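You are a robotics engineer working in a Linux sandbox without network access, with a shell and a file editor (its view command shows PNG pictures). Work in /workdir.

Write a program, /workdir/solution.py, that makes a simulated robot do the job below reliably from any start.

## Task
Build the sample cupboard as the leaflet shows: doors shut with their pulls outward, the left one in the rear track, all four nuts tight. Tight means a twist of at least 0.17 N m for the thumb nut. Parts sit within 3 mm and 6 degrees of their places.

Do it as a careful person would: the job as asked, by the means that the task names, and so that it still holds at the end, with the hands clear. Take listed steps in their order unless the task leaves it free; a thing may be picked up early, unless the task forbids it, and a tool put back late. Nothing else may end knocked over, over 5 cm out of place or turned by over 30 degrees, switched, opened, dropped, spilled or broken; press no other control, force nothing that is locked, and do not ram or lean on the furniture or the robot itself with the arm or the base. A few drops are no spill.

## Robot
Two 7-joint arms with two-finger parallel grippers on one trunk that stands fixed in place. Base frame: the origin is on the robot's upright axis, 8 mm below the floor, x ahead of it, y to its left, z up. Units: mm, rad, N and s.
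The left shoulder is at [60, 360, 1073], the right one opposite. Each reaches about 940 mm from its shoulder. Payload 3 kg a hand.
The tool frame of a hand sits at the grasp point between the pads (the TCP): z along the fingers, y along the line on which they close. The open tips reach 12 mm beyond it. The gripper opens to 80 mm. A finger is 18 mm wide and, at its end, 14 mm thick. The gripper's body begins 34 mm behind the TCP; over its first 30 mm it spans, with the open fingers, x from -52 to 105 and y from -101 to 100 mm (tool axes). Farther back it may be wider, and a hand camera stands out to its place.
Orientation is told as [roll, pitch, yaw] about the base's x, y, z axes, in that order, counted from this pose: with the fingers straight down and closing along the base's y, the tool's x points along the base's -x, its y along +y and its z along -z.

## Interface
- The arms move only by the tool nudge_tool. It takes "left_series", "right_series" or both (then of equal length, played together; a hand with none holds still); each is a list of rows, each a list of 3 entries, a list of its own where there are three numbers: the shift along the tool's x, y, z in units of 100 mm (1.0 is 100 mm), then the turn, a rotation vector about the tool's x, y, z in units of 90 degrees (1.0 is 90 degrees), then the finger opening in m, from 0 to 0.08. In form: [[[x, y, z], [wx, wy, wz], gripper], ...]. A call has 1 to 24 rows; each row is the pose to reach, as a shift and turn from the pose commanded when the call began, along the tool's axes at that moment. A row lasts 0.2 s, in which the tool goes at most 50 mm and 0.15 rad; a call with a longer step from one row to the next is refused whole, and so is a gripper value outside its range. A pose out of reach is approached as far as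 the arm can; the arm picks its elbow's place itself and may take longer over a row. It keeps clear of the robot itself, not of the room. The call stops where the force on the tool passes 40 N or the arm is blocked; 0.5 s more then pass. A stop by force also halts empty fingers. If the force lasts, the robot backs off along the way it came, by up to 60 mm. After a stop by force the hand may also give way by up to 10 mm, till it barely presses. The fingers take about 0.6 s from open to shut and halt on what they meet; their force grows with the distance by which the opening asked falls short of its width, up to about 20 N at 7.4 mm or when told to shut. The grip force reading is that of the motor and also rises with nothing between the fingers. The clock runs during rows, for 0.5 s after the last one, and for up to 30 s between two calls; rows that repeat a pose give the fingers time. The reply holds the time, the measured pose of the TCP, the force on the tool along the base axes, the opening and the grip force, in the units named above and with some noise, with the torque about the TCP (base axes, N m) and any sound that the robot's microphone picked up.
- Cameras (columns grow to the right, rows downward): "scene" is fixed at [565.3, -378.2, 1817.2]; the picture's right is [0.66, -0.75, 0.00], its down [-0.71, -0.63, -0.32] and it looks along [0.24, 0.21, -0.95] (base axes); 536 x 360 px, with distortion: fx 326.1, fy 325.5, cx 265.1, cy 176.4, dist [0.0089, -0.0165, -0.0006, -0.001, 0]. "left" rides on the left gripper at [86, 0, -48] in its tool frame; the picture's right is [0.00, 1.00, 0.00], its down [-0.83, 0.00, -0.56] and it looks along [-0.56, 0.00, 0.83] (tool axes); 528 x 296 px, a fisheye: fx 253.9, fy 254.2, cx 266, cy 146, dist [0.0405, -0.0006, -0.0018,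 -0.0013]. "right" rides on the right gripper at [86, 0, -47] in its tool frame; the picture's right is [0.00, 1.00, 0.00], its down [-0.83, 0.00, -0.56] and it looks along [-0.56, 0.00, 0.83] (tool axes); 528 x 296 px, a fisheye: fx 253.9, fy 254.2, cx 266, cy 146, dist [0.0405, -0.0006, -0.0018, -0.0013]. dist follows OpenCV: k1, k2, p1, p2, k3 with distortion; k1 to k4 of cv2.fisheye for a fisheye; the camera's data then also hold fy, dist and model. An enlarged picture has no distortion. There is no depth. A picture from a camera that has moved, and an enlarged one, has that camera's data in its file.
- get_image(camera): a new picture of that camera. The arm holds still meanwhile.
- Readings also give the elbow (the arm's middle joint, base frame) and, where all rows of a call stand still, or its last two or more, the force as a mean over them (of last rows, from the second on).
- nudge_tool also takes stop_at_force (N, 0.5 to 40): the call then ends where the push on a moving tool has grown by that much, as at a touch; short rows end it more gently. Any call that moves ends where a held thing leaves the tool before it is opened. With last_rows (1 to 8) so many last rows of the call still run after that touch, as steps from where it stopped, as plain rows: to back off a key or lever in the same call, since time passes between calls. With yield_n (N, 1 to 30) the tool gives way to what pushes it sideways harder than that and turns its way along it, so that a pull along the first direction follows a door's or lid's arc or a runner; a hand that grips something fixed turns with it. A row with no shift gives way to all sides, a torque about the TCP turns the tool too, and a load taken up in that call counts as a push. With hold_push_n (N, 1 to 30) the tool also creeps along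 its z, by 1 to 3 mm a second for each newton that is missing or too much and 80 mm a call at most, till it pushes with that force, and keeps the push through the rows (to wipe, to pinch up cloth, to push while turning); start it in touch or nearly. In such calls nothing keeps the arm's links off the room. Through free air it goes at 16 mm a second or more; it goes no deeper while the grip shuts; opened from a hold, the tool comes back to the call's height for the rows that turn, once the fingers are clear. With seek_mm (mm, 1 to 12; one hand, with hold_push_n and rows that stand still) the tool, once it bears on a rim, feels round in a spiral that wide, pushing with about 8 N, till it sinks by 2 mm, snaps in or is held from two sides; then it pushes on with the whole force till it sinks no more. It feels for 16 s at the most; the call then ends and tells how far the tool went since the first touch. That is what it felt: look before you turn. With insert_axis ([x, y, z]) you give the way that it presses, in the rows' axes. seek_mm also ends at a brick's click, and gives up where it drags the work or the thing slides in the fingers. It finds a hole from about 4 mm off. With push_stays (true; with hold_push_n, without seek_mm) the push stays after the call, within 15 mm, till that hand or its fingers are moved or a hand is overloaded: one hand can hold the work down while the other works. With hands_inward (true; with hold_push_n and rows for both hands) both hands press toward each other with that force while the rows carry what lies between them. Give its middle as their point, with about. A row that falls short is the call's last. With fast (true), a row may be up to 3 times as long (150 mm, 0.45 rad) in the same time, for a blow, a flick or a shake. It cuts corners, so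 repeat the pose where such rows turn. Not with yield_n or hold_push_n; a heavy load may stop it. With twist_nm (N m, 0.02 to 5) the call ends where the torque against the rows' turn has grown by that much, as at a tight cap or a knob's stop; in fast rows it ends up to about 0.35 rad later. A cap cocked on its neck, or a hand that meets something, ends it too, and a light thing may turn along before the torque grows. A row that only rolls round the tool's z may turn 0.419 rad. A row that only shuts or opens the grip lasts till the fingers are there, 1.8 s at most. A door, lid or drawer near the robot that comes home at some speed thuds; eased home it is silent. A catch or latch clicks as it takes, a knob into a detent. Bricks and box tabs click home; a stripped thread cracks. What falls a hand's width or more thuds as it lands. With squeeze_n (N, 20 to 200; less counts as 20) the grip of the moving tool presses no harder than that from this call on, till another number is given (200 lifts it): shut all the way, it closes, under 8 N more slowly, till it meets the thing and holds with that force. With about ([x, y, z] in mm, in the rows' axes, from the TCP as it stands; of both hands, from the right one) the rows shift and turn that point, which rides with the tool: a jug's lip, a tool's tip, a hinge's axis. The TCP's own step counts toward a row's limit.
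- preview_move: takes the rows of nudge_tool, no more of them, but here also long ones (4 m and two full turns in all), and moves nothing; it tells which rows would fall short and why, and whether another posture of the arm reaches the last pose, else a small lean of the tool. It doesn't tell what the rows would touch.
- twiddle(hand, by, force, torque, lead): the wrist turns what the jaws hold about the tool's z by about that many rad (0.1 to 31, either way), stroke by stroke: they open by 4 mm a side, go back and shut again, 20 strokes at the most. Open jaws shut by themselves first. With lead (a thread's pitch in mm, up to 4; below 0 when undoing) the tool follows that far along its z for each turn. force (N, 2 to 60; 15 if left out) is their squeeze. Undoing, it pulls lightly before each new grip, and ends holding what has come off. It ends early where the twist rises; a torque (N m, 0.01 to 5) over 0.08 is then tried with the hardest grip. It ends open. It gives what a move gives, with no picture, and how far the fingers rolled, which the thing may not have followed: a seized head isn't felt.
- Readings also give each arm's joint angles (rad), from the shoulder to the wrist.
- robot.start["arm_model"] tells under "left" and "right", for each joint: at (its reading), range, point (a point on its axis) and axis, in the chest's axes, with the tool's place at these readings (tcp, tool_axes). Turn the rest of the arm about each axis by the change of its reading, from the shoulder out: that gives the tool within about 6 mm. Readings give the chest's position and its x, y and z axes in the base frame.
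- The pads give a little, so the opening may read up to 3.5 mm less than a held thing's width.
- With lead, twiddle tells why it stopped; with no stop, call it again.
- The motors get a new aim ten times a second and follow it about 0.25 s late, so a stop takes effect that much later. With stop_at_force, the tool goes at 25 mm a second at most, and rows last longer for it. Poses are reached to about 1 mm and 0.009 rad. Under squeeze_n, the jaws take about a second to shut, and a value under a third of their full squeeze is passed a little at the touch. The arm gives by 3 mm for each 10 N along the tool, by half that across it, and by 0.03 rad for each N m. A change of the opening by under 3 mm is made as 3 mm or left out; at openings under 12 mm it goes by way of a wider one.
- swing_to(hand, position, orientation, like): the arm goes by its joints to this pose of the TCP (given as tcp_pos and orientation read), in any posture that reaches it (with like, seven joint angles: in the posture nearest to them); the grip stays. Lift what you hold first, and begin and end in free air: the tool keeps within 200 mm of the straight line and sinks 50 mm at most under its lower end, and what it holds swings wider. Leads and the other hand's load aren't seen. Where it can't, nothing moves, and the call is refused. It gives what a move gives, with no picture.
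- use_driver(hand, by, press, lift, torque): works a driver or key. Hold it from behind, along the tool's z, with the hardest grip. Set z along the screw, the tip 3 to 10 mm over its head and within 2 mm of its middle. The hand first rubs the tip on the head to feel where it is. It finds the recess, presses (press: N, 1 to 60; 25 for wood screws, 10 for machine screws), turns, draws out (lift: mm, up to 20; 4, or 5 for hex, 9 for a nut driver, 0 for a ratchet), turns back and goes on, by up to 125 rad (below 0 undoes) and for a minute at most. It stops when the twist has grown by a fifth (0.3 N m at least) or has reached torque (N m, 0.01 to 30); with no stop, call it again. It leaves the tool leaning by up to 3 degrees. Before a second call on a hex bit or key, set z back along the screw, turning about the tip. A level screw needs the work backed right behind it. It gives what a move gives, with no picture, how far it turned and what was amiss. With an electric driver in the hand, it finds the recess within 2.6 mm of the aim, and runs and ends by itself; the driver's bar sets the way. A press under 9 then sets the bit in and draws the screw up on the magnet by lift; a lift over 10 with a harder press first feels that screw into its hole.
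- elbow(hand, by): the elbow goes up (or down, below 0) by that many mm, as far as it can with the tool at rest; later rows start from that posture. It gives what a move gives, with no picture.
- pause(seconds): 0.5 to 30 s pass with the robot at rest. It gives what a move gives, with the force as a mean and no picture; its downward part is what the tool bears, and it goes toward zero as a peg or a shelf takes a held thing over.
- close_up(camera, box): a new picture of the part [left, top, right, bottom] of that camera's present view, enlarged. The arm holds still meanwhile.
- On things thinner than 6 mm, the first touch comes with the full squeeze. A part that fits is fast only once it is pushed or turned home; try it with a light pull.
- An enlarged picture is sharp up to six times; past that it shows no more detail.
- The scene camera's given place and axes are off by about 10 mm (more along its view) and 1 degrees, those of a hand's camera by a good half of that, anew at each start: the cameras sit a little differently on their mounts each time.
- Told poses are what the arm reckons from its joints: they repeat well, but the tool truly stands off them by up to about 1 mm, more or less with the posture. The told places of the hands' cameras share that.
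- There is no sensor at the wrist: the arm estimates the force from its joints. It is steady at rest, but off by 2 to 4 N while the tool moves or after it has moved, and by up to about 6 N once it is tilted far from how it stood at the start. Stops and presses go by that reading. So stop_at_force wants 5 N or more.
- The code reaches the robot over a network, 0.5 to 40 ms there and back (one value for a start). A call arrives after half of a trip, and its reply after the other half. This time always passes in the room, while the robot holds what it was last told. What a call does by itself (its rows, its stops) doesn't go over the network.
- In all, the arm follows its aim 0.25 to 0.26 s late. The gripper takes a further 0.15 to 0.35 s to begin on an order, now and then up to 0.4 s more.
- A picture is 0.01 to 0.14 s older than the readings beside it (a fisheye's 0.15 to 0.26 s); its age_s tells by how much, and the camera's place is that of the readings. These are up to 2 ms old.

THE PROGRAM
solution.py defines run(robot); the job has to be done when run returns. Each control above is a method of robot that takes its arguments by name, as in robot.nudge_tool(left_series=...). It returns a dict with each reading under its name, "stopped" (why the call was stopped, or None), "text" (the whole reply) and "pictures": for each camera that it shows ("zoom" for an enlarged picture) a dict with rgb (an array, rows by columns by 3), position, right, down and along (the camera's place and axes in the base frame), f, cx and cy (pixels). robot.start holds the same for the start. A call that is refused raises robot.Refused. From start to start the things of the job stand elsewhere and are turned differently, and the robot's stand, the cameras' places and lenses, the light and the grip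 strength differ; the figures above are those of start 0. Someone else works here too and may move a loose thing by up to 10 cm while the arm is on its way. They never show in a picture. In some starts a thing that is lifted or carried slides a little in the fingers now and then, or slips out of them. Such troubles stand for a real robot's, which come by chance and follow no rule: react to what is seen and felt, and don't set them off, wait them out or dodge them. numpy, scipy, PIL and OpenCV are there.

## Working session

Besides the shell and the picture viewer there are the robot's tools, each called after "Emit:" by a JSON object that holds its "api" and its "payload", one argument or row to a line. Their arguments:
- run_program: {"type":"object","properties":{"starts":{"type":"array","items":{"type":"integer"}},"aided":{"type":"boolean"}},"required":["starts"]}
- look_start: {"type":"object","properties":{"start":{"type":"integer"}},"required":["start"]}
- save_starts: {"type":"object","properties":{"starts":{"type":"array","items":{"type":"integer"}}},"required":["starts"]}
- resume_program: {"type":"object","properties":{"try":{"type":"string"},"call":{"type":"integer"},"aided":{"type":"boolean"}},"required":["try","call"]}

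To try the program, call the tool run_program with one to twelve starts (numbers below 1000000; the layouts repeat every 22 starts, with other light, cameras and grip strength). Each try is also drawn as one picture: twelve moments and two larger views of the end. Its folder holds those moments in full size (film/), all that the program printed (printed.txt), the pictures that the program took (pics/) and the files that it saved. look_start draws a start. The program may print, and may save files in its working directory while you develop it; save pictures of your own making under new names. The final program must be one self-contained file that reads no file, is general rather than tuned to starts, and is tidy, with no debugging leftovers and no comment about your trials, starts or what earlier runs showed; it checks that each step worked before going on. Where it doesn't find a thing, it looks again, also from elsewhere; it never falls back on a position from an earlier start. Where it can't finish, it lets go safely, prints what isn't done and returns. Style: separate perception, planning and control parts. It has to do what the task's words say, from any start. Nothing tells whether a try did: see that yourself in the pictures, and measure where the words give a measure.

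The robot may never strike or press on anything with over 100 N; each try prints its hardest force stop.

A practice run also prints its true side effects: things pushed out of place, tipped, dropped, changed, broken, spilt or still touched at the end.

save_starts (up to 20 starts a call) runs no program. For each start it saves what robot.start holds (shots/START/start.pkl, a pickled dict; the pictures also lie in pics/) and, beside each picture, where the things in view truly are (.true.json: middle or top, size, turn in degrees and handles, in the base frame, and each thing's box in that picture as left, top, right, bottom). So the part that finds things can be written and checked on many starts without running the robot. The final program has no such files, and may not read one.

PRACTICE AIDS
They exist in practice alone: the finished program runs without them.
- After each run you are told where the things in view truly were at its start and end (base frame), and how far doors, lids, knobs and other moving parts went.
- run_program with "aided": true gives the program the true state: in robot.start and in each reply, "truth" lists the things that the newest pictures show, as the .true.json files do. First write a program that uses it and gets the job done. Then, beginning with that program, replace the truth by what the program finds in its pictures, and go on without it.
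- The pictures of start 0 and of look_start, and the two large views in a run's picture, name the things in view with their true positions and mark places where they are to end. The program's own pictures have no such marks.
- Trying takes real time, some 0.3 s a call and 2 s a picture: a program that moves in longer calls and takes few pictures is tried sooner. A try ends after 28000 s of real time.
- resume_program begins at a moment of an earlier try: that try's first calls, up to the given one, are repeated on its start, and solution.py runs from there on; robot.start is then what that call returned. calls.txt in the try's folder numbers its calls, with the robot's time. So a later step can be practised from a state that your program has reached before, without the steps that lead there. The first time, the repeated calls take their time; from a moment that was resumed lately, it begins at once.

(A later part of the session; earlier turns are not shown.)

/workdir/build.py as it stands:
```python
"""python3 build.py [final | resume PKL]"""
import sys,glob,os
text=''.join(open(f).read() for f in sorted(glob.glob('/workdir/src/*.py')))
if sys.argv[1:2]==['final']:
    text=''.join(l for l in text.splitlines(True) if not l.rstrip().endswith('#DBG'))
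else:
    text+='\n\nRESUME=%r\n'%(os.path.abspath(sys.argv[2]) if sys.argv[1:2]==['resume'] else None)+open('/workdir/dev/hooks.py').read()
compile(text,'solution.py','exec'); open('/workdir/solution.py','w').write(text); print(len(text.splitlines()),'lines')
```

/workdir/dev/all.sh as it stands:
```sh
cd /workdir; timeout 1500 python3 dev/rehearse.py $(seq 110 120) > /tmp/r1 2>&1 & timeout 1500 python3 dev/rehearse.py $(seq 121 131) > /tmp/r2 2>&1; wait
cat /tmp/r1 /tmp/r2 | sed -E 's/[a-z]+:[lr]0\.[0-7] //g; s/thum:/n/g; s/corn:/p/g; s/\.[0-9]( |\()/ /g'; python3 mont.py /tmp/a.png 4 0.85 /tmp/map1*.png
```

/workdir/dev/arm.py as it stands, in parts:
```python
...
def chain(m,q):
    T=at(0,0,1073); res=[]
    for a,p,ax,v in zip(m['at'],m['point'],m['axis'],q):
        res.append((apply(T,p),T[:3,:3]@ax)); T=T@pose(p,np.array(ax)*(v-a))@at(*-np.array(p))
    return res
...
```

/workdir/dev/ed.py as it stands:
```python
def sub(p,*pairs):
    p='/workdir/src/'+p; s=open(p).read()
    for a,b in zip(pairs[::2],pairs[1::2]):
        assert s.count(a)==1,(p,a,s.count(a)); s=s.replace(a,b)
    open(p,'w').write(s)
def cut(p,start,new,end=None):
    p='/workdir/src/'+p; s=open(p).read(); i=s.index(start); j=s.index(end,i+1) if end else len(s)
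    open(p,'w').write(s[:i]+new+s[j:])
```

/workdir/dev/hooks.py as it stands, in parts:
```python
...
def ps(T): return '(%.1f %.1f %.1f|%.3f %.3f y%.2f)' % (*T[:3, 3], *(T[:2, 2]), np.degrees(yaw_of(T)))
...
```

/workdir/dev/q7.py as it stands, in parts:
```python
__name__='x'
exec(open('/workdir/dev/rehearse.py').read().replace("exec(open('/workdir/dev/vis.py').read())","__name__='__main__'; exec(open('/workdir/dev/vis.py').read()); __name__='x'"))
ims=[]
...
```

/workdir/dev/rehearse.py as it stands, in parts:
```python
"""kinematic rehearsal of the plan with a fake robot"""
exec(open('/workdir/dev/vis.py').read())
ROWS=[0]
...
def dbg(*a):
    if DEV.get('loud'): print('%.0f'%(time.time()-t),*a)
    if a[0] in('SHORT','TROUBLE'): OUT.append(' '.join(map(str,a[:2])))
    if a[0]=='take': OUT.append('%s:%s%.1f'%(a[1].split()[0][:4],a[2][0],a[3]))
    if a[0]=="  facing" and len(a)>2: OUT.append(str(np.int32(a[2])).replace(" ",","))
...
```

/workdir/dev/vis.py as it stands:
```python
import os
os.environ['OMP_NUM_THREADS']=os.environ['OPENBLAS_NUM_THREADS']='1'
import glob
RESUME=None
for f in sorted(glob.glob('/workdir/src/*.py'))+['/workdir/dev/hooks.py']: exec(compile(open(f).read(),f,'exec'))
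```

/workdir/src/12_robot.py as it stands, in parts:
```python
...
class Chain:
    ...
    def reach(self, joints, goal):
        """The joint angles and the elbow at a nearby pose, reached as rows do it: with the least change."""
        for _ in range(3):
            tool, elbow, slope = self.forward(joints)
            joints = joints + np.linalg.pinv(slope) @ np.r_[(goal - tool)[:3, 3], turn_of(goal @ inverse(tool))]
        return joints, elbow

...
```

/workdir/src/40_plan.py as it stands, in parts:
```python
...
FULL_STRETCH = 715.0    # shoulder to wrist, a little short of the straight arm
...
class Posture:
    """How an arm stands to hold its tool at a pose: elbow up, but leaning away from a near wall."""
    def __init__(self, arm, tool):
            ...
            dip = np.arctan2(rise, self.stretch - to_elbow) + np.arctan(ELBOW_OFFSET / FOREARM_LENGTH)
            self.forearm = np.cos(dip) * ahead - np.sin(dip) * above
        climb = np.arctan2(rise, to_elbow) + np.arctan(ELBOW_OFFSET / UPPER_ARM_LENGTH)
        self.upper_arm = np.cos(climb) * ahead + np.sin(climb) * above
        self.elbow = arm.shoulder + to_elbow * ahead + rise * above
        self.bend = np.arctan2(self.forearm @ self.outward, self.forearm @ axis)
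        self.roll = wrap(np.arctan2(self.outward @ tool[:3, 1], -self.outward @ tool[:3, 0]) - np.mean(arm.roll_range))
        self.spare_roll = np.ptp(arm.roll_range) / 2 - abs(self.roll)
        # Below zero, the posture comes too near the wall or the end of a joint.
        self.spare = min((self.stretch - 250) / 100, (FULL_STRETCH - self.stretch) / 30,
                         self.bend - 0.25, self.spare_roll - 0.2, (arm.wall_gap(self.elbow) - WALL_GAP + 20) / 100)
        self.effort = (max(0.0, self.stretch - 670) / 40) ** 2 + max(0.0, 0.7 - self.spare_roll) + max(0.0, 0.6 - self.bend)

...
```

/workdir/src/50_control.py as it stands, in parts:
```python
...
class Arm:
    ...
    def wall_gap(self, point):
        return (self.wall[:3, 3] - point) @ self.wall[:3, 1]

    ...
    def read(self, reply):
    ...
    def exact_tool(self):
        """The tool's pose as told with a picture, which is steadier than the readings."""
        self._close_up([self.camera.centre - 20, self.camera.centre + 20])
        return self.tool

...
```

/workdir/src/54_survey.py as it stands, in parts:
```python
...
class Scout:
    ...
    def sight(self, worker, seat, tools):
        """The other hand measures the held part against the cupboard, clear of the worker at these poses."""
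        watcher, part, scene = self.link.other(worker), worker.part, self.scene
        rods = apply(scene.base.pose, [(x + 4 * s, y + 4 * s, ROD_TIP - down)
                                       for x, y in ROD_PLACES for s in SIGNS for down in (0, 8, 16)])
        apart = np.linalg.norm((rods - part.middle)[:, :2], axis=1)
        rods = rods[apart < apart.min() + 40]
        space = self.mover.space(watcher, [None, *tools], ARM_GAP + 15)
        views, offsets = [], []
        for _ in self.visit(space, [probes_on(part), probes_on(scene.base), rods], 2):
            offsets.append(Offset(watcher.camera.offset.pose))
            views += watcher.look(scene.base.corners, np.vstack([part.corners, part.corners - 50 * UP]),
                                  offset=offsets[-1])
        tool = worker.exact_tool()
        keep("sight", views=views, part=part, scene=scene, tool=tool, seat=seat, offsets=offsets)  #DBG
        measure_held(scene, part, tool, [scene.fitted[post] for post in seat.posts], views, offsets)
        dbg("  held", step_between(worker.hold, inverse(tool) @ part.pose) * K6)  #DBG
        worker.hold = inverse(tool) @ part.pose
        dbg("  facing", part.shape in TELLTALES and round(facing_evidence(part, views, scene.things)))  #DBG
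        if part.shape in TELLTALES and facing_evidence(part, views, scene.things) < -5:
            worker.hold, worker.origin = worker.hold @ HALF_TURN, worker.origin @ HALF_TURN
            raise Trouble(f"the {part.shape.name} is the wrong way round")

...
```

```bash
cd /workdir && cat > dev/q9.py <<'E'
__name__='x'
src=open('/workdir/dev/rehearse.py').read()
src=src.replace("exec(open('/workdir/dev/vis.py').read())","__name__='__main__'; exec(open('/workdir/dev/vis.py').read())")
src=src.replace("OUT=[]\n","""OUT=[]
_ps=plan_swivel
def plan_swivel(arm,rows):
    sw,c=_ps(arm,rows)
    if c<len(rows):
        P=Posture(arm,rows[c]); q=sw[-1] if sw else arm.joints
        for r in rows[:c+1]: q,e=arm.chain.reach(q,r)
        print(arm.side,len(sw),c,len(rows),ps(rows[c]@FINGERS_DOWN),'wrist',np.int32(P.wrist-arm.shoulder),'plan',np.int32(P.elbow-arm.shoulder),'is',np.int32(e-arm.shoulder),q,'wall %.0f'%arm.wall_gap(e))
    return sw,c
""",1)
exec(src)
E
python3 dev/q9.py 115 > /tmp/o1 2>&1 & python3 dev/q9.py 117 > /tmp/o2 2>&1; wait; cut -c1-220 /tmp/o1 /tmp/o2
```

```text
right 2 3 8 (218.5 -267.8 1183.0|-0.171 -0.036 y8.66) wrist [ 44  48 298] plan [-197 -218  141] is [-286  -84  132] [ 0.32 -1.41  0.12  2.75  0.1   1.62  0.21] wall 1060
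right 4 2 5 (166.3 -198.0 1183.0|-0.263 -0.067 y13.71) wrist [ -2  81 289] plan [   8 -287  154] is [-116 -269  143] [ 1.17 -1.37  0.03  2.76 -0.19  1.59  0.92] wall 1200
right 2 2 10 (239.3 -209.5 1150.2|-0.242 -0.170 y35.00) wrist [ 64  61 249] plan [-210 -200  148] is [ -81 -290  125] [ 1.22 -1.42 -0.29  2.85 -0.44  1.44  0.53] wall 1213
right 4 5 8 (411.4 -267.2 1130.2|-0.076 -0.285 y75.00) wrist [247  30 247] plan [-139  -17  295] is [-109 -140  273] [ 0.7  -0.79 -0.48  2.61 -0.09  1.1  -0.95] wall 1074
right 2 7 16 (173.7 -313.6 1273.0|0.000 0.000 y-0.00) wrist [ 32  13 407] plan [-258 -105  170] is [-282   26  163] [-0.06 -1.3   0.11  2.41  0.12  2.03  0.02] wall 950
right 4 3 9 (111.8 -224.3 1273.0|-0.120 0.000 y-0.00) wrist [-33  72 398] plan [ 109 -234  199] is [-216 -183  162] [ 0.76 -1.3   0.18  2.42  0.09  1.93  0.85] wall 1140
right 1 4 8 (111.8 -224.3 1150.2|-0.053 -0.016 y33.45) wrist [ -4  56 280] plan [  24 -301  122] is [ 216 -237   58] [ 2.23 -1.63 -0.33  2.76 -0.43  2.    1.48] wall 1093
right 5 3 4 (94.7 -274.2 1122.7|0.000 0.000 y40.78) wrist [  1   4 256] plan [-121 -300   41] is [ -81 -313   40] [ 1.31 -1.7  -0.04  2.9  -0.04  1.94  0.59] wall 1236
right 1 0 1 (94.7 -274.2 1122.7|0.000 0.000 y40.78) wrist [  1   4 256] plan [-121 -300   41] is [-144 -290   40] [ 1.11 -1.7   0.02  2.9   0.02  1.94  0.41] wall 1227
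115 thum:r0.9 thum:r1.1 thum:r0.8 thum:r0.9 base:l1.1 [13s] corn:r0.3 corn:r0.3 corn:r0.4 corn:r0.4 back:l0.5 side:r0.3 side:l0.3 divi:r0.6 shel:r0.6 door:l0.3 door:l1.2 SHORT right [133,394,267] top:r0.7 thum:r0.1 thum:
right 2 7 20 (293.1 -231.5 1160.3|-0.135 -0.263 y62.91) wrist [126  40 264] plan [-243  -78  203] is [-183 -191  190] [ 0.73 -1.2  -0.25  2.78 -0.09  1.28 -0.47] wall 1021
right 4 14 20 (207.3 -142.7 1159.7|-0.240 -0.173 y35.73) wrist [ 53 109 260] plan [-117 -237  190] is [-226 -156  175] [ 0.68 -1.25  0.25  2.8   0.19  1.28  0.15] wall 975
right 1 4 20 (345.5 -283.5 1159.7|-0.293 -0.037 y7.22) wrist [144  44 258] plan [-229  -70  221] is [-157 -207  196] [ 0.81 -1.16 -0.36  2.74 -0.49  1.28  0.57] wall 1044
117 thum:l1.7 thum:l0.5 thum:l0.8 thum:r0.2 base:r0.3 [13s] corn:r0.7 corn:l0.8 corn:r0.2 corn:r0.2 back:l0.0 side:l0.4 side:l0.3 divi:l1.5 shel:l0.3 door:l0.2 door:l0.5 [152,387,252] top:r0.1 thum:l0.1 thum:l0.1 thum:l0
```

```bash
cd /workdir && python3 - <<'E'
exec(open('/workdir/dev/ed.py').read())
sub('40_plan.py','''        # Below zero, the posture comes too near the wall or the end of a joint.
        self.spare = min((self.stretch - 250) / 100, (FULL_STRETCH - self.stretch) / 30,
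                         self.bend''','''        # Below zero, the posture comes too near the shoulder, the wall or the end of a joint.
        self.spare = min((self.stretch - 265) / 100, (self.stretch * ahead[0] - 110) / 100, (FULL_STRETCH - self.stretch) / 30,
                         self.bend''')
sub('54_survey.py','''        tool = worker.exact_tool()
''','''        len(offsets) < 2 and dbg("SHORT", "stations")  #DBG
        tool = worker.exact_tool()
''')
E
(timeout 900 bash dev/all.sh > /tmp/all.txt 2>&1 &) ; sleep 570; cat /tmp/all.txt | sed -E 's/\[-?[0-9,]+\] //' | cut -c1-200
```

```text
110 shel:r3 [15s] back:l2 side:l1 door:l1 | 43 s cpu, 823 s robot sw 41 wall 148 stray 74
111 nr0 nr1 [13s] side:l0 divi:l0 shel:r1 | 39 s cpu, 792 s robot sw 41 wall 142 stray 87
112 [15s] pr0 back:l1 divi:l1 shel:l3 nl0 | 43 s cpu, 774 s robot sw 31 wall 146 stray 101
113 nl0 nl1 [11s] pl1 top:r0 nl0 | 39 s cpu, 786 s robot sw 47 wall 267 stray 97
114 nr1 [21s] side:l0 nr1 | 51 s cpu, 803 s robot sw 58 wall 199 stray 119
115 nr0 nr1 nr0 nr0 base:l1 [12s] door:l1 nl2 | 42 s cpu, 826 s robot sw 59 wall 136 stray 109
116 nl1 nr0 nl1 base:r0 [16s] divi:l0 nl1 | 46 s cpu, 822 s robot sw 58 wall 216 stray 114
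117 nl1 nl0 [12s] pl0 divi:l1 nr0 | 44 s cpu, 800 s robot sw 66 wall 129 stray 114
118 [21s] pl0 pr0 back:l1 shel:l1 nl0 | 51 s cpu, 806 s robot sw 91 wall 149 stray 116
119 nr1 shel:r3 [21s] back:l2 side:l1 divi:l0 shel:r1 | 49 s cpu, 812 s robot sw 34 wall 170 stray 116
120 nl1 [18s] pr1 divi:l0 nl0 nl1 | 47 s cpu, 801 s robot sw 42 wall 165 stray 114
121 nl1 [12s] pl0 divi:l0 top:r2 nl0 | 40 s cpu, 805 s robot sw 40 wall 254 stray 114
122 [19s] back:l1 side:l0 shel:r2 | 48 s cpu, 799 s robot sw 50 wall 216 stray 114
123 [14s] divi:r1 | 44 s cpu, 810 s robot sw 70 wall 133 stray 104
124 nl0 nl1 [27s] divi:l1 | 56 s cpu, 827 s robot sw 57 wall 124 stray 107
125 nr1 [16s] side:r0 | 46 s cpu, 794 s robot sw 50 wall 175 stray 115
126 [15s] back:l3 side:r1 door:l1 top:r1 | 46 s cpu, 801 s robot sw 52 wall 136 stray 81
127 nl1 nl1 [15s] divi:l1 | 45 s cpu, 816 s robot sw 56 wall 146 stray 111
128 shel:l2 [20s] pl1 pr1 divi:l0 | 51 s cpu, 824 s robot sw 59 wall 163 stray 92
129 nl1 nr1 [15s] divi:l0 | 43 s cpu, 801 s robot sw 43 wall 174 stray 115
130 [15s] pl0 pr0 shel:l1 [,-27,-398,,264] nl1 | 44 s cpu, 786 s robot sw 55 wall 247 stray 112
131 nl1 [26s] divi:l0 nr1 | 54 s cpu, 811 s robot sw 35 wall 236 stray 99
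```

```bash
cd /workdir && rm -f dev/special.py; python3 build.py
```

```text
2575 lines
```

Emit:
{"api": "run_program", "payload": {
  "starts": [143,144,145,146,147,148,149,150,151,152,153],
  "aided": true
}}

```text
start 143: the program ran to its end; ended at 2070 s after 1065 calls; force stops 0; side effects: none; picture: runs/018_start143/film.png
truly, at the start (base frame, mm): cupboard base middle [655.0, 216.0, 831.0], turned -76.0 degrees; corner post middle [651.0, 6.0, 823.0], turned -77.0 degrees; corner post middle [710.0, 19.0, 823.0], turned -77.0 degrees; corner post middle [768.0, 33.0, 823.0], turned -77.0 degrees; corner post middle [827.0, 46.0, 823.0], turned -77.0 degrees; back panel middle [685.0, 636.0, 820.0], turned -69.0 degrees; side panel middle [592.0, 514.0, 820.0], turned -69.0 degrees; sliding door middle [547.0, 649.0, 818.0], turned -69.0 degrees; side panel middle [650.0, 537.0, 820.0], turned -69.0 degrees; sliding door middle [605.0, 671.0, 818.0], turned -69.0 degrees; divider panel middle [522.0, 541.0, 789.0], turned -69.0 degrees; lipped shelf middle [849.0, 270.0, 758.0], turned -73.0 degrees; cupboard top middle [838.0, -119.0, 779.0], turned -157.0 degrees; thumb nut middle [589.0, 426.0, 754.0], turned -103.0 degrees; thumb nut middle [497.0, 280.0, 754.0], turned -37.0 degrees; thumb nut middle [539.0, 145.0, 754.0], turned 23.0 degrees
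truly, at the end (base frame, mm): cupboard base middle [560.0, 214.0, 831.0], turned -74.0 degrees; corner post middle [469.0, 328.0, 827.0], turned -73.0 degrees; corner post middle [576.0, 359.0, 827.0], turned -164.0 degrees; corner post middle [545.0, 68.0, 827.0], turned 16.0 degrees; corner post middle [651.0, 100.0, 827.0], turned 17.0 degrees; back panel middle [613.0, 230.0, 827.0], turned -74.0 degrees; side panel middle [524.0, 338.0, 827.0], turned 16.0 degrees; sliding door middle [497.0, 255.0, 827.0], turned -74.0 degrees; side panel middle [597.0, 90.0, 827.0], turned -164.0 degrees; sliding door middle [518.0, 142.0, 827.0], turned 106.0 degrees; divider panel middle [559.0, 213.0, 796.0], turned -164.0 degrees; lipped shelf middle [560.0, 215.0, 843.0], turned -74.0 degrees; cupboard top middle [560.0, 214.0, 911.0], turned -74.0 degrees; thumb nut middle [470.0, 328.0, 910.0], turned 163.0 degrees; thumb nut middle [650.0, 99.0, 910.0], turned 34.0 degrees; thumb nut middle [545.0, 69.0, 910.0], turned -25.0 degrees
The cupboard is built.

start 144: the program ran to its end; ended at 895 s after 728 calls; force stops 0; side effects: none; picture: runs/018_start144/film.png
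truly, at the start (base frame, mm): cupboard base middle [721.0, -90.0, 815.0], turned -100.0 degrees; corner post middle [598.0, -340.0, 807.0], turned -88.0 degrees; corner post middle [658.0, -337.0, 807.0], turned -88.0 degrees; corner post middle [718.0, -335.0, 807.0], turned -88.0 degrees; corner post middle [778.0, -332.0, 807.0], turned -88.0 degrees; back panel middle [848.0, 212.0, 804.0], turned -106.0 degrees; side panel middle [701.0, 172.0, 804.0], turned -106.0 degrees; sliding door middle [747.0, 306.0, 802.0], turned -106.0 degrees; side panel middle [761.0, 154.0, 804.0], turned -106.0 degrees; sliding door middle [806.0, 289.0, 802.0], turned -106.0 degrees; divider panel middle [661.0, 236.0, 773.0], turned -106.0 degrees; lipped shelf middle [864.0, -71.0, 742.0], turned -102.0 degrees; cupboard top middle [663.0, -515.0, 763.0], turned 162.0 degrees; thumb nut middle [625.0, 34.0, 738.0], turned -117.0 degrees; thumb nut middle [591.0, -27.0, 738.0], turned 56.0 degrees; thumb nut middle [606.0, -84.0, 738.0], turned 177.0 degrees
truly, at the end (base frame, mm): cupboard base middle [611.0, -64.0, 815.0], turned -104.0 degrees; corner post middle [632.0, -209.0, 811.0], turned -14.0 degrees; corner post middle [591.0, 81.0, 811.0], turned -14.0 degrees; corner post middle [525.0, -182.0, 811.0], turned -14.0 degrees; corner post middle [697.0, 54.0, 811.0], turned -15.0 degrees; back panel middle [664.0, -78.0, 811.0], turned -104.0 degrees; side panel middle [580.0, -190.0, 811.0], turned 166.0 degrees; sliding door middle [716.0, 152.0, 765.0], turned -106.0 degrees; side panel middle [643.0, 61.0, 811.0], turned -14.0 degrees; sliding door middle [801.0, 290.0, 802.0], turned -106.0 degrees; divider panel middle [611.0, -64.0, 781.0], turned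 166.0 degrees; lipped shelf middle [611.0, -64.0, 827.0], turned -104.0 degrees; cupboard top middle [663.0, -515.0, 763.0], turned 162.0 degrees; thumb nut middle [804.0, -232.0, 738.0], turned 49.0 degrees; thumb nut middle [757.0, -403.0, 738.0], turned 87.0 degrees; thumb nut middle [810.0, -436.0, 738.0], turned -151.0 degrees
Stopped, as no arm can bring the left door to its place. Not done: left door, right door, top, rear left nut, rear right nut, front left nut, front right nut.

start 145: the program ran to its end; ended at 282 s after 213 calls; force stops 0; side effects: none; picture: runs/018_start145/film.png
truly, at the start (base frame, mm): cupboard base middle [620.0, -87.0, 820.0], turned -88.0 degrees; corner post middle [534.0, -288.0, 812.0], turned -86.0 degrees; corner post middle [594.0, -283.0, 812.0], turned -86.0 degrees; corner post middle [654.0, -279.0, 812.0], turned -86.0 degrees; corner post middle [714.0, -274.0, 812.0], turned -86.0 degrees; back panel middle [706.0, 224.0, 809.0], turned -95.0 degrees; side panel middle [570.0, 155.0, 809.0], turned -95.0 degrees; sliding door middle [588.0, 296.0, 807.0], turned -95.0 degrees; side panel middle [632.0, 150.0, 809.0], turned -95.0 degrees; sliding door middle [649.0, 291.0, 807.0], turned -95.0 degrees; divider panel middle [518.0, 209.0, 778.0], turned -95.0 degrees; lipped shelf middle [747.0, -70.0, 747.0], turned -88.0 degrees; cupboard top middle [646.0, -479.0, 768.0], turned 165.0 degrees; thumb nut middle [464.0, -8.0, 743.0], turned 180.0 degrees; thumb nut middle [472.0, -56.0, 743.0], turned -6.0 degrees; thumb nut middle [462.0, -109.0, 743.0], turned 26.0 degrees
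truly, at the end (base frame, mm): cupboard base middle [620.0, -87.0, 820.0], turned -88.0 degrees; corner post middle [534.0, -288.0, 812.0], turned -86.0 degrees; corner post middle [594.0, -283.0, 812.0], turned -86.0 degrees; corner post middle [654.0, -279.0, 812.0], turned -86.0 degrees; corner post middle [714.0, -274.0, 812.0], turned -86.0 degrees; back panel middle [706.0, 224.0, 809.0], turned -95.0 degrees; side panel middle [570.0, 155.0, 809.0], turned -95.0 degrees; sliding door middle [588.0, 296.0, 807.0], turned -95.0 degrees; side panel middle [632.0, 150.0, 809.0], turned -95.0 degrees; sliding door middle [649.0, 291.0, 807.0], turned -95.0 degrees; divider panel middle [518.0, 209.0, 778.0], turned -95.0 degrees; lipped shelf middle [749.0, -72.0, 747.0], turned -88.0 degrees; cupboard top middle [646.0, -479.0, 768.0], turned 165.0 degrees; thumb nut middle [425.0, 218.0, 743.0], turned -178.0 degrees; thumb nut middle [711.0, -21.0, 767.0], turned -89.0 degrees; thumb nut middle [736.0, -108.0, 755.0], turned -85.0 degrees
Stopped, as the left arm was stopped on its way. Not done: rear left post, rear right post, front left post, front right post, back panel, left side panel, right side panel, divider, shelf, left door, right door, top, rear left nut, rear right nut, front left nut, front right nut.

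start 146: the program ran to its end; ended at 718 s after 582 calls; force stops 0; side effects: none; picture: runs/018_start146/film.png
truly, at the start (base frame, mm): cupboard base middle [525.0, 20.0, 817.0], turned -82.0 degrees; corner post middle [464.0, -191.0, 809.0], turned -89.0 degrees; corner post middle [524.0, -189.0, 809.0], turned -89.0 degrees; corner post middle [584.0, -188.0, 809.0], turned -89.0 degrees; corner post middle [644.0, -186.0, 809.0], turned -89.0 degrees; back panel middle [577.0, 361.0, 806.0], turned -89.0 degrees; side panel middle [448.0, 279.0, 806.0], turned -89.0 degrees; sliding door middle [452.0, 421.0, 804.0], turned -89.0 degrees; side panel middle [510.0, 280.0, 806.0], turned -89.0 degrees; sliding door middle [514.0, 422.0, 804.0], turned -89.0 degrees; divider panel middle [392.0, 329.0, 775.0], turned -89.0 degrees; lipped shelf middle [669.0, 22.0, 744.0], turned -79.0 degrees; cupboard top middle [716.0, -347.0, 765.0], turned -151.0 degrees; thumb nut middle [372.0, 53.0, 740.0], turned 132.0 degrees; thumb nut middle [386.0, -23.0, 740.0], turned 88.0 degrees; thumb nut middle [386.0, -77.0, 740.0], turned -102.0 degrees
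truly, at the end (base frame, mm): cupboard base middle [525.0, 20.0, 817.0], turned -82.0 degrees; corner post middle [600.0, -105.0, 813.0], turned -82.0 degrees; corner post middle [491.0, -122.0, 813.0], turned -81.0 degrees; corner post middle [560.0, 161.0, 813.0], turned -82.0 degrees; corner post middle [451.0, 146.0, 813.0], turned -82.0 degrees; back panel middle [580.0, 28.0, 813.0], turned -82.0 degrees; side panel middle [506.0, 148.0, 813.0], turned 8.0 degrees; sliding door middle [452.0, 421.0, 804.0], turned -89.0 degrees; side panel middle [544.0, -108.0, 813.0], turned -171.0 degrees; sliding door middle [514.0, 422.0, 804.0], turned -89.0 degrees; divider panel middle [526.0, 20.0, 783.0], turned -172.0 degrees; lipped shelf middle [673.0, 20.0, 744.0], turned -79.0 degrees; cupboard top middle [716.0, -347.0, 765.0], turned -151.0 degrees; thumb nut middle [628.0, 137.0, 748.0], turned -173.0 degrees; thumb nut middle [639.0, -3.0, 764.0], turned 51.0 degrees; thumb nut middle [638.0, 80.0, 752.0], turned 135.0 degrees
Stopped, as no arm can bring the shelf to its place. Not done: shelf, left door, right door, top, rear left nut, rear right nut, front left nut, front right nut.

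start 147: the program ran to its end; ended at 2487 s after 1250 calls; force stops 0; side effects: none; picture: runs/018_start147/film.png
truly, at the start (base frame, mm): cupboard base middle [635.0, -122.0, 819.0], turned -96.0 degrees; corner post middle [468.0, -352.0, 811.0], turned -102.0 degrees; corner post middle [527.0, -364.0, 811.0], turned -102.0 degrees; corner post middle [586.0, -376.0, 811.0], turned -102.0 degrees; corner post middle [645.0, -388.0, 811.0], turned -102.0 degrees; back panel middle [747.0, 180.0, 808.0], turned -118.0 degrees; side panel middle [595.0, 171.0, 808.0], turned -118.0 degrees; sliding door middle [667.0, 293.0, 806.0], turned -118.0 degrees; side panel middle [650.0, 141.0, 808.0], turned -118.0 degrees; sliding door middle [722.0, 264.0, 806.0], turned -118.0 degrees; divider panel middle [569.0, 241.0, 777.0], turned -118.0 degrees; lipped shelf middle [762.0, -146.0, 746.0], turned -96.0 degrees; cupboard top middle [596.0, -509.0, 767.0], turned 174.0 degrees; thumb nut middle [531.0, -13.0, 742.0], turned -62.0 degrees; thumb nut middle [470.0, -117.0, 742.0], turned 158.0 degrees; thumb nut middle [441.0, -184.0, 742.0], turned -65.0 degrees
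truly, at the end (base frame, mm): cupboard base middle [509.0, -42.0, 819.0], turned -103.0 degrees; corner post middle [531.0, -186.0, 815.0], turned -13.0 degrees; corner post middle [593.0, 77.0, 815.0], turned -103.0 degrees; corner post middle [425.0, -161.0, 815.0], turned -103.0 degrees; corner post middle [485.0, 102.0, 815.0], turned -103.0 degrees; back panel middle [561.0, -55.0, 815.0], turned -103.0 degrees; side panel middle [479.0, -168.0, 815.0], turned 167.0 degrees; sliding door middle [436.0, -84.0, 815.0], turned 77.0 degrees; side panel middle [537.0, 84.0, 815.0], turned -13.0 degrees; sliding door middle [473.0, 23.0, 815.0], turned -103.0 degrees; divider panel middle [508.0, -42.0, 784.0], turned 167.0 degrees; lipped shelf middle [507.0, -40.0, 831.0], turned -103.0 degrees; cupboard top middle [509.0, -42.0, 899.0], turned -103.0 degrees; thumb nut middle [425.0, -161.0, 898.0], turned 165.0 degrees; thumb nut middle [485.0, 102.0, 898.0], turned 110.0 degrees; thumb nut middle [532.0, -186.0, 898.0], turned 36.0 degrees
The cupboard is built.

start 148: the program ran to its end; ended at 1963 s after 1094 calls; force stops 0; side effects: none; picture: runs/018_start148/film.png
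truly, at the start (base frame, mm): cupboard base middle [665.0, -191.0, 818.0], turned -100.0 degrees; corner post middle [560.0, -439.0, 810.0], turned -95.0 degrees; corner post middle [619.0, -445.0, 810.0], turned -95.0 degrees; corner post middle [679.0, -450.0, 810.0], turned -95.0 degrees; corner post middle [739.0, -455.0, 810.0], turned -95.0 degrees; back panel middle [873.0, 81.0, 807.0], turned -112.0 degrees; side panel middle [723.0, 55.0, 807.0], turned -112.0 degrees; sliding door middle [781.0, 185.0, 805.0], turned -112.0 degrees; side panel middle [781.0, 32.0, 807.0], turned -112.0 degrees; sliding door middle [839.0, 162.0, 805.0], turned -112.0 degrees; divider panel middle [689.0, 122.0, 776.0], turned -112.0 degrees; lipped shelf middle [798.0, -277.0, 745.0], turned 81.0 degrees; cupboard top middle [594.0, -617.0, 766.0], turned -175.0 degrees; thumb nut middle [580.0, 0.0, 741.0], turned -65.0 degrees; thumb nut middle [552.0, -132.0, 741.0], turned -149.0 degrees; thumb nut middle [527.0, -206.0, 741.0], turned -115.0 degrees
truly, at the end (base frame, mm): cupboard base middle [571.0, -153.0, 818.0], turned -105.0 degrees; corner post middle [659.0, -36.0, 814.0], turned -12.0 degrees; corner post middle [483.0, -269.0, 814.0], turned -14.0 degrees; corner post middle [590.0, -297.0, 814.0], turned -16.0 degrees; corner post middle [552.0, -8.0, 814.0], turned -15.0 degrees; back panel middle [625.0, -167.0, 814.0], turned -105.0 degrees; side panel middle [538.0, -277.0, 814.0], turned 166.0 degrees; sliding door middle [538.0, -86.0, 814.0], turned -105.0 degrees; side panel middle [604.0, -28.0, 814.0], turned -15.0 degrees; sliding door middle [498.0, -193.0, 814.0], turned 75.0 degrees; divider panel middle [570.0, -152.0, 783.0],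 turned 165.0 degrees; lipped shelf middle [571.0, -152.0, 830.0], turned 75.0 degrees; cupboard top middle [572.0, -152.0, 898.0], turned -105.0 degrees; thumb nut middle [659.0, -36.0, 897.0], turned -56.0 degrees; thumb nut middle [590.0, -297.0, 897.0], turned -143.0 degrees; thumb nut middle [552.0, -8.0, 897.0], turned -105.0 degrees
The cupboard is built.

start 149: the program ran to its end; ended at 2257 s after 1151 calls; force stops 0; side effects: none; picture: runs/018_start149/film.png
truly, at the start (base frame, mm): cupboard base middle [552.0, 71.0, 821.0], turned -76.0 degrees; corner post middle [462.0, -159.0, 813.0], turned -75.0 degrees; corner post middle [520.0, -143.0, 813.0], turned -75.0 degrees; corner post middle [578.0, -127.0, 813.0], turned -75.0 degrees; corner post middle [636.0, -111.0, 813.0], turned -75.0 degrees; back panel middle [567.0, 432.0, 810.0], turned -86.0 degrees; side panel middle [443.0, 344.0, 810.0], turned -86.0 degrees; sliding door middle [440.0, 486.0, 808.0], turned -86.0 degrees; side panel middle [504.0, 348.0, 810.0], turned -86.0 degrees; sliding door middle [502.0, 490.0, 808.0], turned -86.0 degrees; divider panel middle [384.0, 391.0, 779.0], turned -86.0 degrees; lipped shelf middle [726.0, 96.0, 748.0], turned -73.0 degrees; cupboard top middle [654.0, -243.0, 769.0], turned -159.0 degrees; thumb nut middle [426.0, 60.0, 744.0], turned -142.0 degrees; thumb nut middle [387.0, 128.0, 744.0], turned 11.0 degrees; thumb nut middle [430.0, 0.0, 744.0], turned 95.0 degrees
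truly, at the end (base frame, mm): cupboard base middle [484.0, 59.0, 821.0], turned -76.0 degrees; corner post middle [571.0, -59.0, 817.0], turned -76.0 degrees; corner post middle [464.0, -85.0, 817.0], turned -77.0 degrees; corner post middle [506.0, 204.0, 817.0], turned -76.0 degrees; corner post middle [399.0, 177.0, 817.0], turned 14.0 degrees; back panel middle [538.0, 73.0, 817.0], turned -76.0 degrees; side panel middle [453.0, 185.0, 817.0], turned 14.0 degrees; sliding door middle [439.0, -8.0, 817.0], turned 104.0 degrees; side panel middle [517.0, -66.0, 817.0], turned -166.0 degrees; sliding door middle [423.0, 104.0, 817.0], turned -76.0 degrees; divider panel middle [485.0, 60.0, 786.0], turned -166.0 degrees; lipped shelf middle [485.0, 57.0, 833.0], turned -76.0 degrees; cupboard top middle [484.0, 60.0, 901.0], turned -76.0 degrees; thumb nut middle [505.0, 204.0, 900.0], turned -103.0 degrees; thumb nut middle [398.0, 177.0, 900.0], turned 10.0 degrees; thumb nut middle [571.0, -58.0, 900.0], turned -53.0 degrees
The cupboard is built.

start 150: the program ran to its end; ended at 1671 s after 1108 calls; force stops 0; side effects: none; picture: runs/018_start150/film.png
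truly, at the start (base frame, mm): cupboard base middle [738.0, 65.0, 823.0], turned -86.0 degrees; corner post middle [692.0, -136.0, 816.0], turned -85.0 degrees; corner post middle [751.0, -131.0, 816.0], turned -85.0 degrees; corner post middle [811.0, -125.0, 816.0], turned -85.0 degrees; corner post middle [871.0, -120.0, 816.0], turned -85.0 degrees; back panel middle [831.0, 437.0, 813.0], turned -78.0 degrees; side panel middle [721.0, 332.0, 813.0], turned -78.0 degrees; sliding door middle [697.0, 472.0, 811.0], turned -78.0 degrees; side panel middle [781.0, 345.0, 813.0], turned -78.0 degrees; sliding door middle [758.0, 485.0, 811.0], turned -78.0 degrees; divider panel middle [656.0, 369.0, 782.0], turned -78.0 degrees; lipped shelf middle [877.0, 65.0, 751.0], turned -84.0 degrees; cupboard top middle [738.0, -307.0, 772.0], turned 179.0 degrees; thumb nut middle [594.0, 66.0, 747.0], turned 92.0 degrees; thumb nut middle [576.0, -37.0, 747.0], turned -79.0 degrees; thumb nut middle [631.0, -68.0, 747.0], turned -75.0 degrees
truly, at the end (base frame, mm): cupboard base middle [611.0, 55.0, 823.0], turned -86.0 degrees; corner post middle [547.0, 186.0, 820.0], turned -86.0 degrees; corner post middle [657.0, 193.0, 820.0], turned 4.0 degrees; corner post middle [565.0, -83.0, 820.0], turned 3.0 degrees; corner post middle [675.0, -77.0, 820.0], turned 4.0 degrees; back panel middle [667.0, 59.0, 820.0], turned -86.0 degrees; side panel middle [620.0, -74.0, 820.0], turned -177.0 degrees; sliding door middle [558.0, 109.0, 820.0], turned -86.0 degrees; side panel middle [603.0, 184.0, 820.0], turned 4.0 degrees; sliding door middle [554.0, -7.0, 820.0], turned 94.0 degrees; divider panel middle [611.0, 55.0, 789.0], turned -176.0 degrees; lipped shelf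 middle [612.0, 54.0, 836.0], turned -86.0 degrees; cupboard top middle [611.0, 55.0, 904.0], turned -86.0 degrees; thumb nut middle [675.0, -76.0, 903.0], turned 76.0 degrees; thumb nut middle [612.0, -427.0, 747.0], turned -121.0 degrees; thumb nut middle [565.0, -84.0, 906.0], turned -57.0 degrees
Stopped, as the thumb nut isn't in the cupboard. Not done: rear left nut, front right nut.

start 151: the program ran to its end; ended at 2035 s after 1089 calls; force stops 0; side effects: none; picture: runs/018_start151/film.png
truly, at the start (base frame, mm): cupboard base middle [622.0, 18.0, 830.0], turned -92.0 degrees; corner post middle [514.0, -237.0, 822.0], turned -89.0 degrees; corner post middle [574.0, -236.0, 822.0], turned -89.0 degrees; corner post middle [634.0, -235.0, 822.0], turned -89.0 degrees; corner post middle [694.0, -234.0, 822.0], turned -89.0 degrees; back panel middle [667.0, 331.0, 819.0], turned -98.0 degrees; side panel middle [527.0, 270.0, 819.0], turned -98.0 degrees; sliding door middle [553.0, 410.0, 817.0], turned -98.0 degrees; side panel middle [588.0, 262.0, 819.0], turned -98.0 degrees; sliding door middle [614.0, 401.0, 817.0], turned -98.0 degrees; divider panel middle [478.0, 328.0, 788.0], turned -98.0 degrees; lipped shelf middle [768.0, 25.0, 757.0], turned -87.0 degrees; cupboard top middle [726.0, -401.0, 778.0], turned 179.0 degrees; thumb nut middle [475.0, 127.0, 753.0], turned 38.0 degrees; thumb nut middle [478.0, 15.0, 753.0], turned -128.0 degrees; thumb nut middle [475.0, -56.0, 753.0], turned 145.0 degrees
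truly, at the end (base frame, mm): cupboard base middle [520.0, 12.0, 830.0], turned -93.0 degrees; corner post middle [567.0, -126.0, 826.0], turned -92.0 degrees; corner post middle [458.0, -120.0, 826.0], turned -95.0 degrees; corner post middle [472.0, 149.0, 826.0], turned -93.0 degrees; corner post middle [583.0, 144.0, 826.0], turned -90.0 degrees; back panel middle [575.0, 9.0, 826.0], turned -93.0 degrees; side panel middle [526.0, 140.0, 826.0], turned -3.0 degrees; sliding door middle [457.0, -42.0, 826.0], turned 87.0 degrees; side panel middle [513.0, -117.0, 826.0], turned 177.0 degrees; sliding door middle [474.0, 71.0, 826.0], turned -93.0 degrees; divider panel middle [520.0, 12.0, 795.0], turned 177.0 degrees; lipped shelf middle [521.0, 13.0, 842.0], turned -93.0 degrees; cupboard top middle [521.0, 12.0, 910.0], turned -93.0 degrees; thumb nut middle [473.0, 150.0, 909.0], turned 152.0 degrees; thumb nut middle [583.0, 144.0, 909.0], turned 115.0 degrees; thumb nut middle [568.0, -126.0, 909.0], turned 115.0 degrees
The cupboard is built.

start 152: the program ran to its end; ended at 2494 s after 1276 calls; force stops 0; side effects: none; picture: runs/018_start152/film.png
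truly, at the start (base frame, mm): cupboard base middle [691.0, 77.0, 822.0], turned -88.0 degrees; corner post middle [632.0, -149.0, 814.0], turned -89.0 degrees; corner post middle [692.0, -148.0, 814.0], turned -89.0 degrees; corner post middle [752.0, -148.0, 814.0], turned -89.0 degrees; corner post middle [812.0, -147.0, 814.0], turned -89.0 degrees; back panel middle [789.0, 378.0, 811.0], turned -96.0 degrees; side panel middle [652.0, 312.0, 811.0], turned -96.0 degrees; sliding door middle [673.0, 453.0, 809.0], turned -96.0 degrees; side panel middle [713.0, 306.0, 811.0], turned -96.0 degrees; sliding door middle [734.0, 446.0, 809.0], turned -96.0 degrees; divider panel middle [601.0, 368.0, 780.0], turned -96.0 degrees; lipped shelf middle [827.0, 80.0, 749.0], turned -91.0 degrees; cupboard top middle [716.0, -319.0, 770.0], turned 154.0 degrees; thumb nut middle [572.0, 185.0, 745.0], turned -89.0 degrees; thumb nut middle [579.0, 79.0, 745.0], turned -76.0 degrees; thumb nut middle [571.0, -43.0, 745.0], turned -1.0 degrees
truly, at the end (base frame, mm): cupboard base middle [570.0, 72.0, 822.0], turned -87.0 degrees; corner post middle [507.0, 204.0, 818.0], turned -87.0 degrees; corner post middle [618.0, 209.0, 818.0], turned 4.0 degrees; corner post middle [633.0, -61.0, 818.0], turned 3.0 degrees; corner post middle [523.0, -66.0, 818.0], turned -179.0 degrees; back panel middle [626.0, 75.0, 818.0], turned -87.0 degrees; side panel middle [578.0, -58.0, 818.0], turned -177.0 degrees; sliding door middle [518.0, 127.0, 818.0], turned -87.0 degrees; side panel middle [563.0, 201.0, 818.0], turned 3.0 degrees; sliding door middle [512.0, 14.0, 818.0], turned 93.0 degrees; divider panel middle [570.0, 72.0, 787.0], turned -177.0 degrees; lipped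 shelf middle [570.0, 74.0, 834.0], turned -87.0 degrees; cupboard top middle [570.0, 72.0, 902.0], turned -87.0 degrees; thumb nut middle [632.0, -60.0, 901.0], turned -55.0 degrees; thumb nut middle [523.0, -66.0, 901.0], turned -44.0 degrees; thumb nut middle [508.0, 203.0, 901.0], turned 116.0 degrees
Stopped, as no arm can bring the rear right nut to its place. Not done: rear right nut.

start 153: the program ran to its end; ended at 1954 s after 1071 calls; force stops 0; side effects: none; picture: runs/018_start153/film.png
truly, at the start (base frame, mm): cupboard base middle [637.0, 64.0, 830.0], turned -86.0 degrees; corner post middle [541.0, -141.0, 823.0], turned -94.0 degrees; corner post middle [601.0, -146.0, 823.0], turned -94.0 degrees; corner post middle [661.0, -150.0, 823.0], turned -94.0 degrees; corner post middle [721.0, -155.0, 823.0], turned -94.0 degrees; back panel middle [762.0, 442.0, 819.0], turned -85.0 degrees; side panel middle [640.0, 350.0, 819.0], turned -85.0 degrees; sliding door middle [633.0, 492.0, 818.0], turned -85.0 degrees; side panel middle [702.0, 356.0, 819.0], turned -85.0 degrees; sliding door middle [695.0, 498.0, 818.0], turned -85.0 degrees; divider panel middle [580.0, 395.0, 789.0], turned -85.0 degrees; lipped shelf middle [775.0, 167.0, 758.0], turned -88.0 degrees; cupboard top middle [728.0, -321.0, 779.0], turned -169.0 degrees; thumb nut middle [459.0, 218.0, 754.0], turned -168.0 degrees; thumb nut middle [504.0, 159.0, 754.0], turned -43.0 degrees; thumb nut middle [526.0, 4.0, 754.0], turned 24.0 degrees
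truly, at the end (base frame, mm): cupboard base middle [518.0, 74.0, 830.0], turned -86.0 degrees; corner post middle [455.0, 205.0, 827.0], turned -86.0 degrees; corner post middle [565.0, 212.0, 827.0], turned -86.0 degrees; corner post middle [471.0, -65.0, 827.0], turned -88.0 degrees; corner post middle [581.0, -58.0, 827.0], turned -86.0 degrees; back panel middle [573.0, 77.0, 826.0], turned -87.0 degrees; side panel middle [526.0, -55.0, 826.0], turned -176.0 degrees; sliding door middle [465.0, 128.0, 827.0], turned -86.0 degrees; side panel middle [510.0, 203.0, 826.0], turned 4.0 degrees; sliding door middle [461.0, 13.0, 827.0], turned 94.0 degrees; divider panel middle [516.0, 74.0, 796.0], turned -176.0 degrees; lipped shelf middle [517.0, 74.0, 842.0], turned -87.0 degrees; cupboard top middle [518.0, 73.0, 911.0], turned -86.0 degrees; thumb nut middle [471.0, -64.0, 910.0], turned 129.0 degrees; thumb nut middle [564.0, 212.0, 910.0], turned 31.0 degrees; thumb nut middle [581.0, -58.0, 910.0], turned 92.0 degrees
The cupboard is built.
```

```bash
cd /workdir; for s in $(seq 143 153); do echo "-- $s"; W=150 dev/d 018_start$s "TROUBLE|SLIP|SHORT|found" | sed -E 's/advance>//; s/the //g' | head -9; done
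```

```text
-- 143
-- 144
568 SLIP (789.1 -69.3 938.7|-0.119 0.025 y-102.65) (864.5 -70.7 730.3|-0.011 0.001 y-101.76) stopped in row 7 (right hand): held thing left to
568 TROUBLE shelf slipped out of fingers fill>insert>present>go><genexpr>>try_to_go>travel>follow><genexpr>>_drive
584 SLIP (856.0 -74.6 926.4|-0.160 0.033 y-103.40) (861.4 -74.6 730.2|-0.012 -0.002 y-103.53) stopped in row 5 (right hand): held thing left t
584 TROUBLE shelf slipped out of fingers fill>insert>present>go><genexpr>>try_to_go>travel>follow><genexpr>>_drive
592 TROUBLE shelf isn't where it was fill>insert>take>grasp>measure
600 found shelf (861.4 -74.6 730.2|-0.012 -0.002 y-103.53) (837.9 -94.6 730.6|0.012 0.000 y72.20)
651 SLIP (626.8 96.0 928.2|-0.001 -0.002 y-104.62) (742.0 307.2 739.2|-0.007 0.002 y-106.39) stopped in row 10 (left hand): held thing left to
651 TROUBLE door slipped out of fingers fill>insert>present>go><genexpr>>try_to_go>travel>follow><genexpr>>_drive
659 TROUBLE door isn't where it was fill>insert>take>grasp>measure
-- 145
154 TROUBLE left arm was stopped on its way make_room>put_aside>take>grasp>go_over>make_way>go><genexpr>>try_to_go>travel
185 TROUBLE thumb nut isn't where it was make_room>check_places>measure
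193 TROUBLE left arm was stopped on its way search><genexpr>>searching_looks>park>go><genexpr>>try_to_go>travel
201 TROUBLE thumb nut isn't where it was make_room>check_places>measure
207 TROUBLE left arm was stopped on its way search><genexpr>>searching_looks>park>go><genexpr>>try_to_go>travel
-- 146
553 TROUBLE shelf isn't where it was fill>insert>take>grasp>measure
561 found shelf (623.0 364.7 732.9|-0.000 -0.000 y-88.57) (543.9 719.9 732.9|-0.000 -0.000 y90.75)
561 TROUBLE no arm can bring shelf to its place fill>plan
565 TROUBLE no arm can bring shelf to its place fill>plan
569 TROUBLE no arm can bring shelf to its place fill>plan
573 TROUBLE no arm can bring shelf to its place fill>plan
-- 147
121 TROUBLE thumb nut isn't where it was make_room>put_aside>take>grasp>measure
129 found thumb nut (441.2 -183.6 735.2|0.000 0.000 y-0.00) (511.4 -214.7 735.2|-0.000 -0.000 y0.00)
896 TROUBLE a nut isn't between fingers finish>tighten
911 TROUBLE a nut isn't between fingers finish>tighten
-- 148
-- 149
585 TROUBLE divider doesn't sit right finish
-- 150
1032 SHORT right 0 11
1032 TROUBLE right hand can't turn back finish>tighten>wind_back
1039 SHORT right 0 5
1039 SHORT right 0 5
1043 SHORT right 0 5
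1047 SHORT right 0 5
1047 TROUBLE right arm has no free way finish>tighten>go_over>go
1059 SHORT right 0 5
1059 SHORT right 0 5
-- 151
176 TROUBLE thumb nut isn't where it was make_room>check_places>measure
184 found thumb nut (726.3 -150.6 745.3|0.000 0.000 y42.85) (779.5 -141.9 745.3|-0.000 -0.000 y0.00)
-- 152
127 SLIP (552.5 138.0 857.9|0.001 -0.002 y0.21) (570.8 185.0 738.4|-0.002 -0.001 y-0.00) stopped in row 4 (right hand): held thing left tool; 
127 TROUBLE thumb nut slipped out of fingers make_room>put_aside>set_down>go_over>go><genexpr>>try_to_go>travel>follow><genexpr>>_driv
135 TROUBLE thumb nut isn't where it was make_room>put_aside>take>grasp>measure
145 found thumb nut (570.8 185.0 738.4|-0.002 -0.001 y-0.00) (511.9 94.6 737.3|0.000 0.000 y-0.00)
153 TROUBLE thumb nut isn't where it was make_room>put_aside>take>grasp>measure
169 found thumb nut (511.9 94.6 737.3|0.000 0.000 y-0.00) (541.4 47.8 737.3|-0.000 0.000 y0.00)
1172 TROUBLE a nut doesn't get tight finish>tighten
1189 TROUBLE rear right nut doesn't sit right finish
1218 TROUBLE lower
-- 153
```

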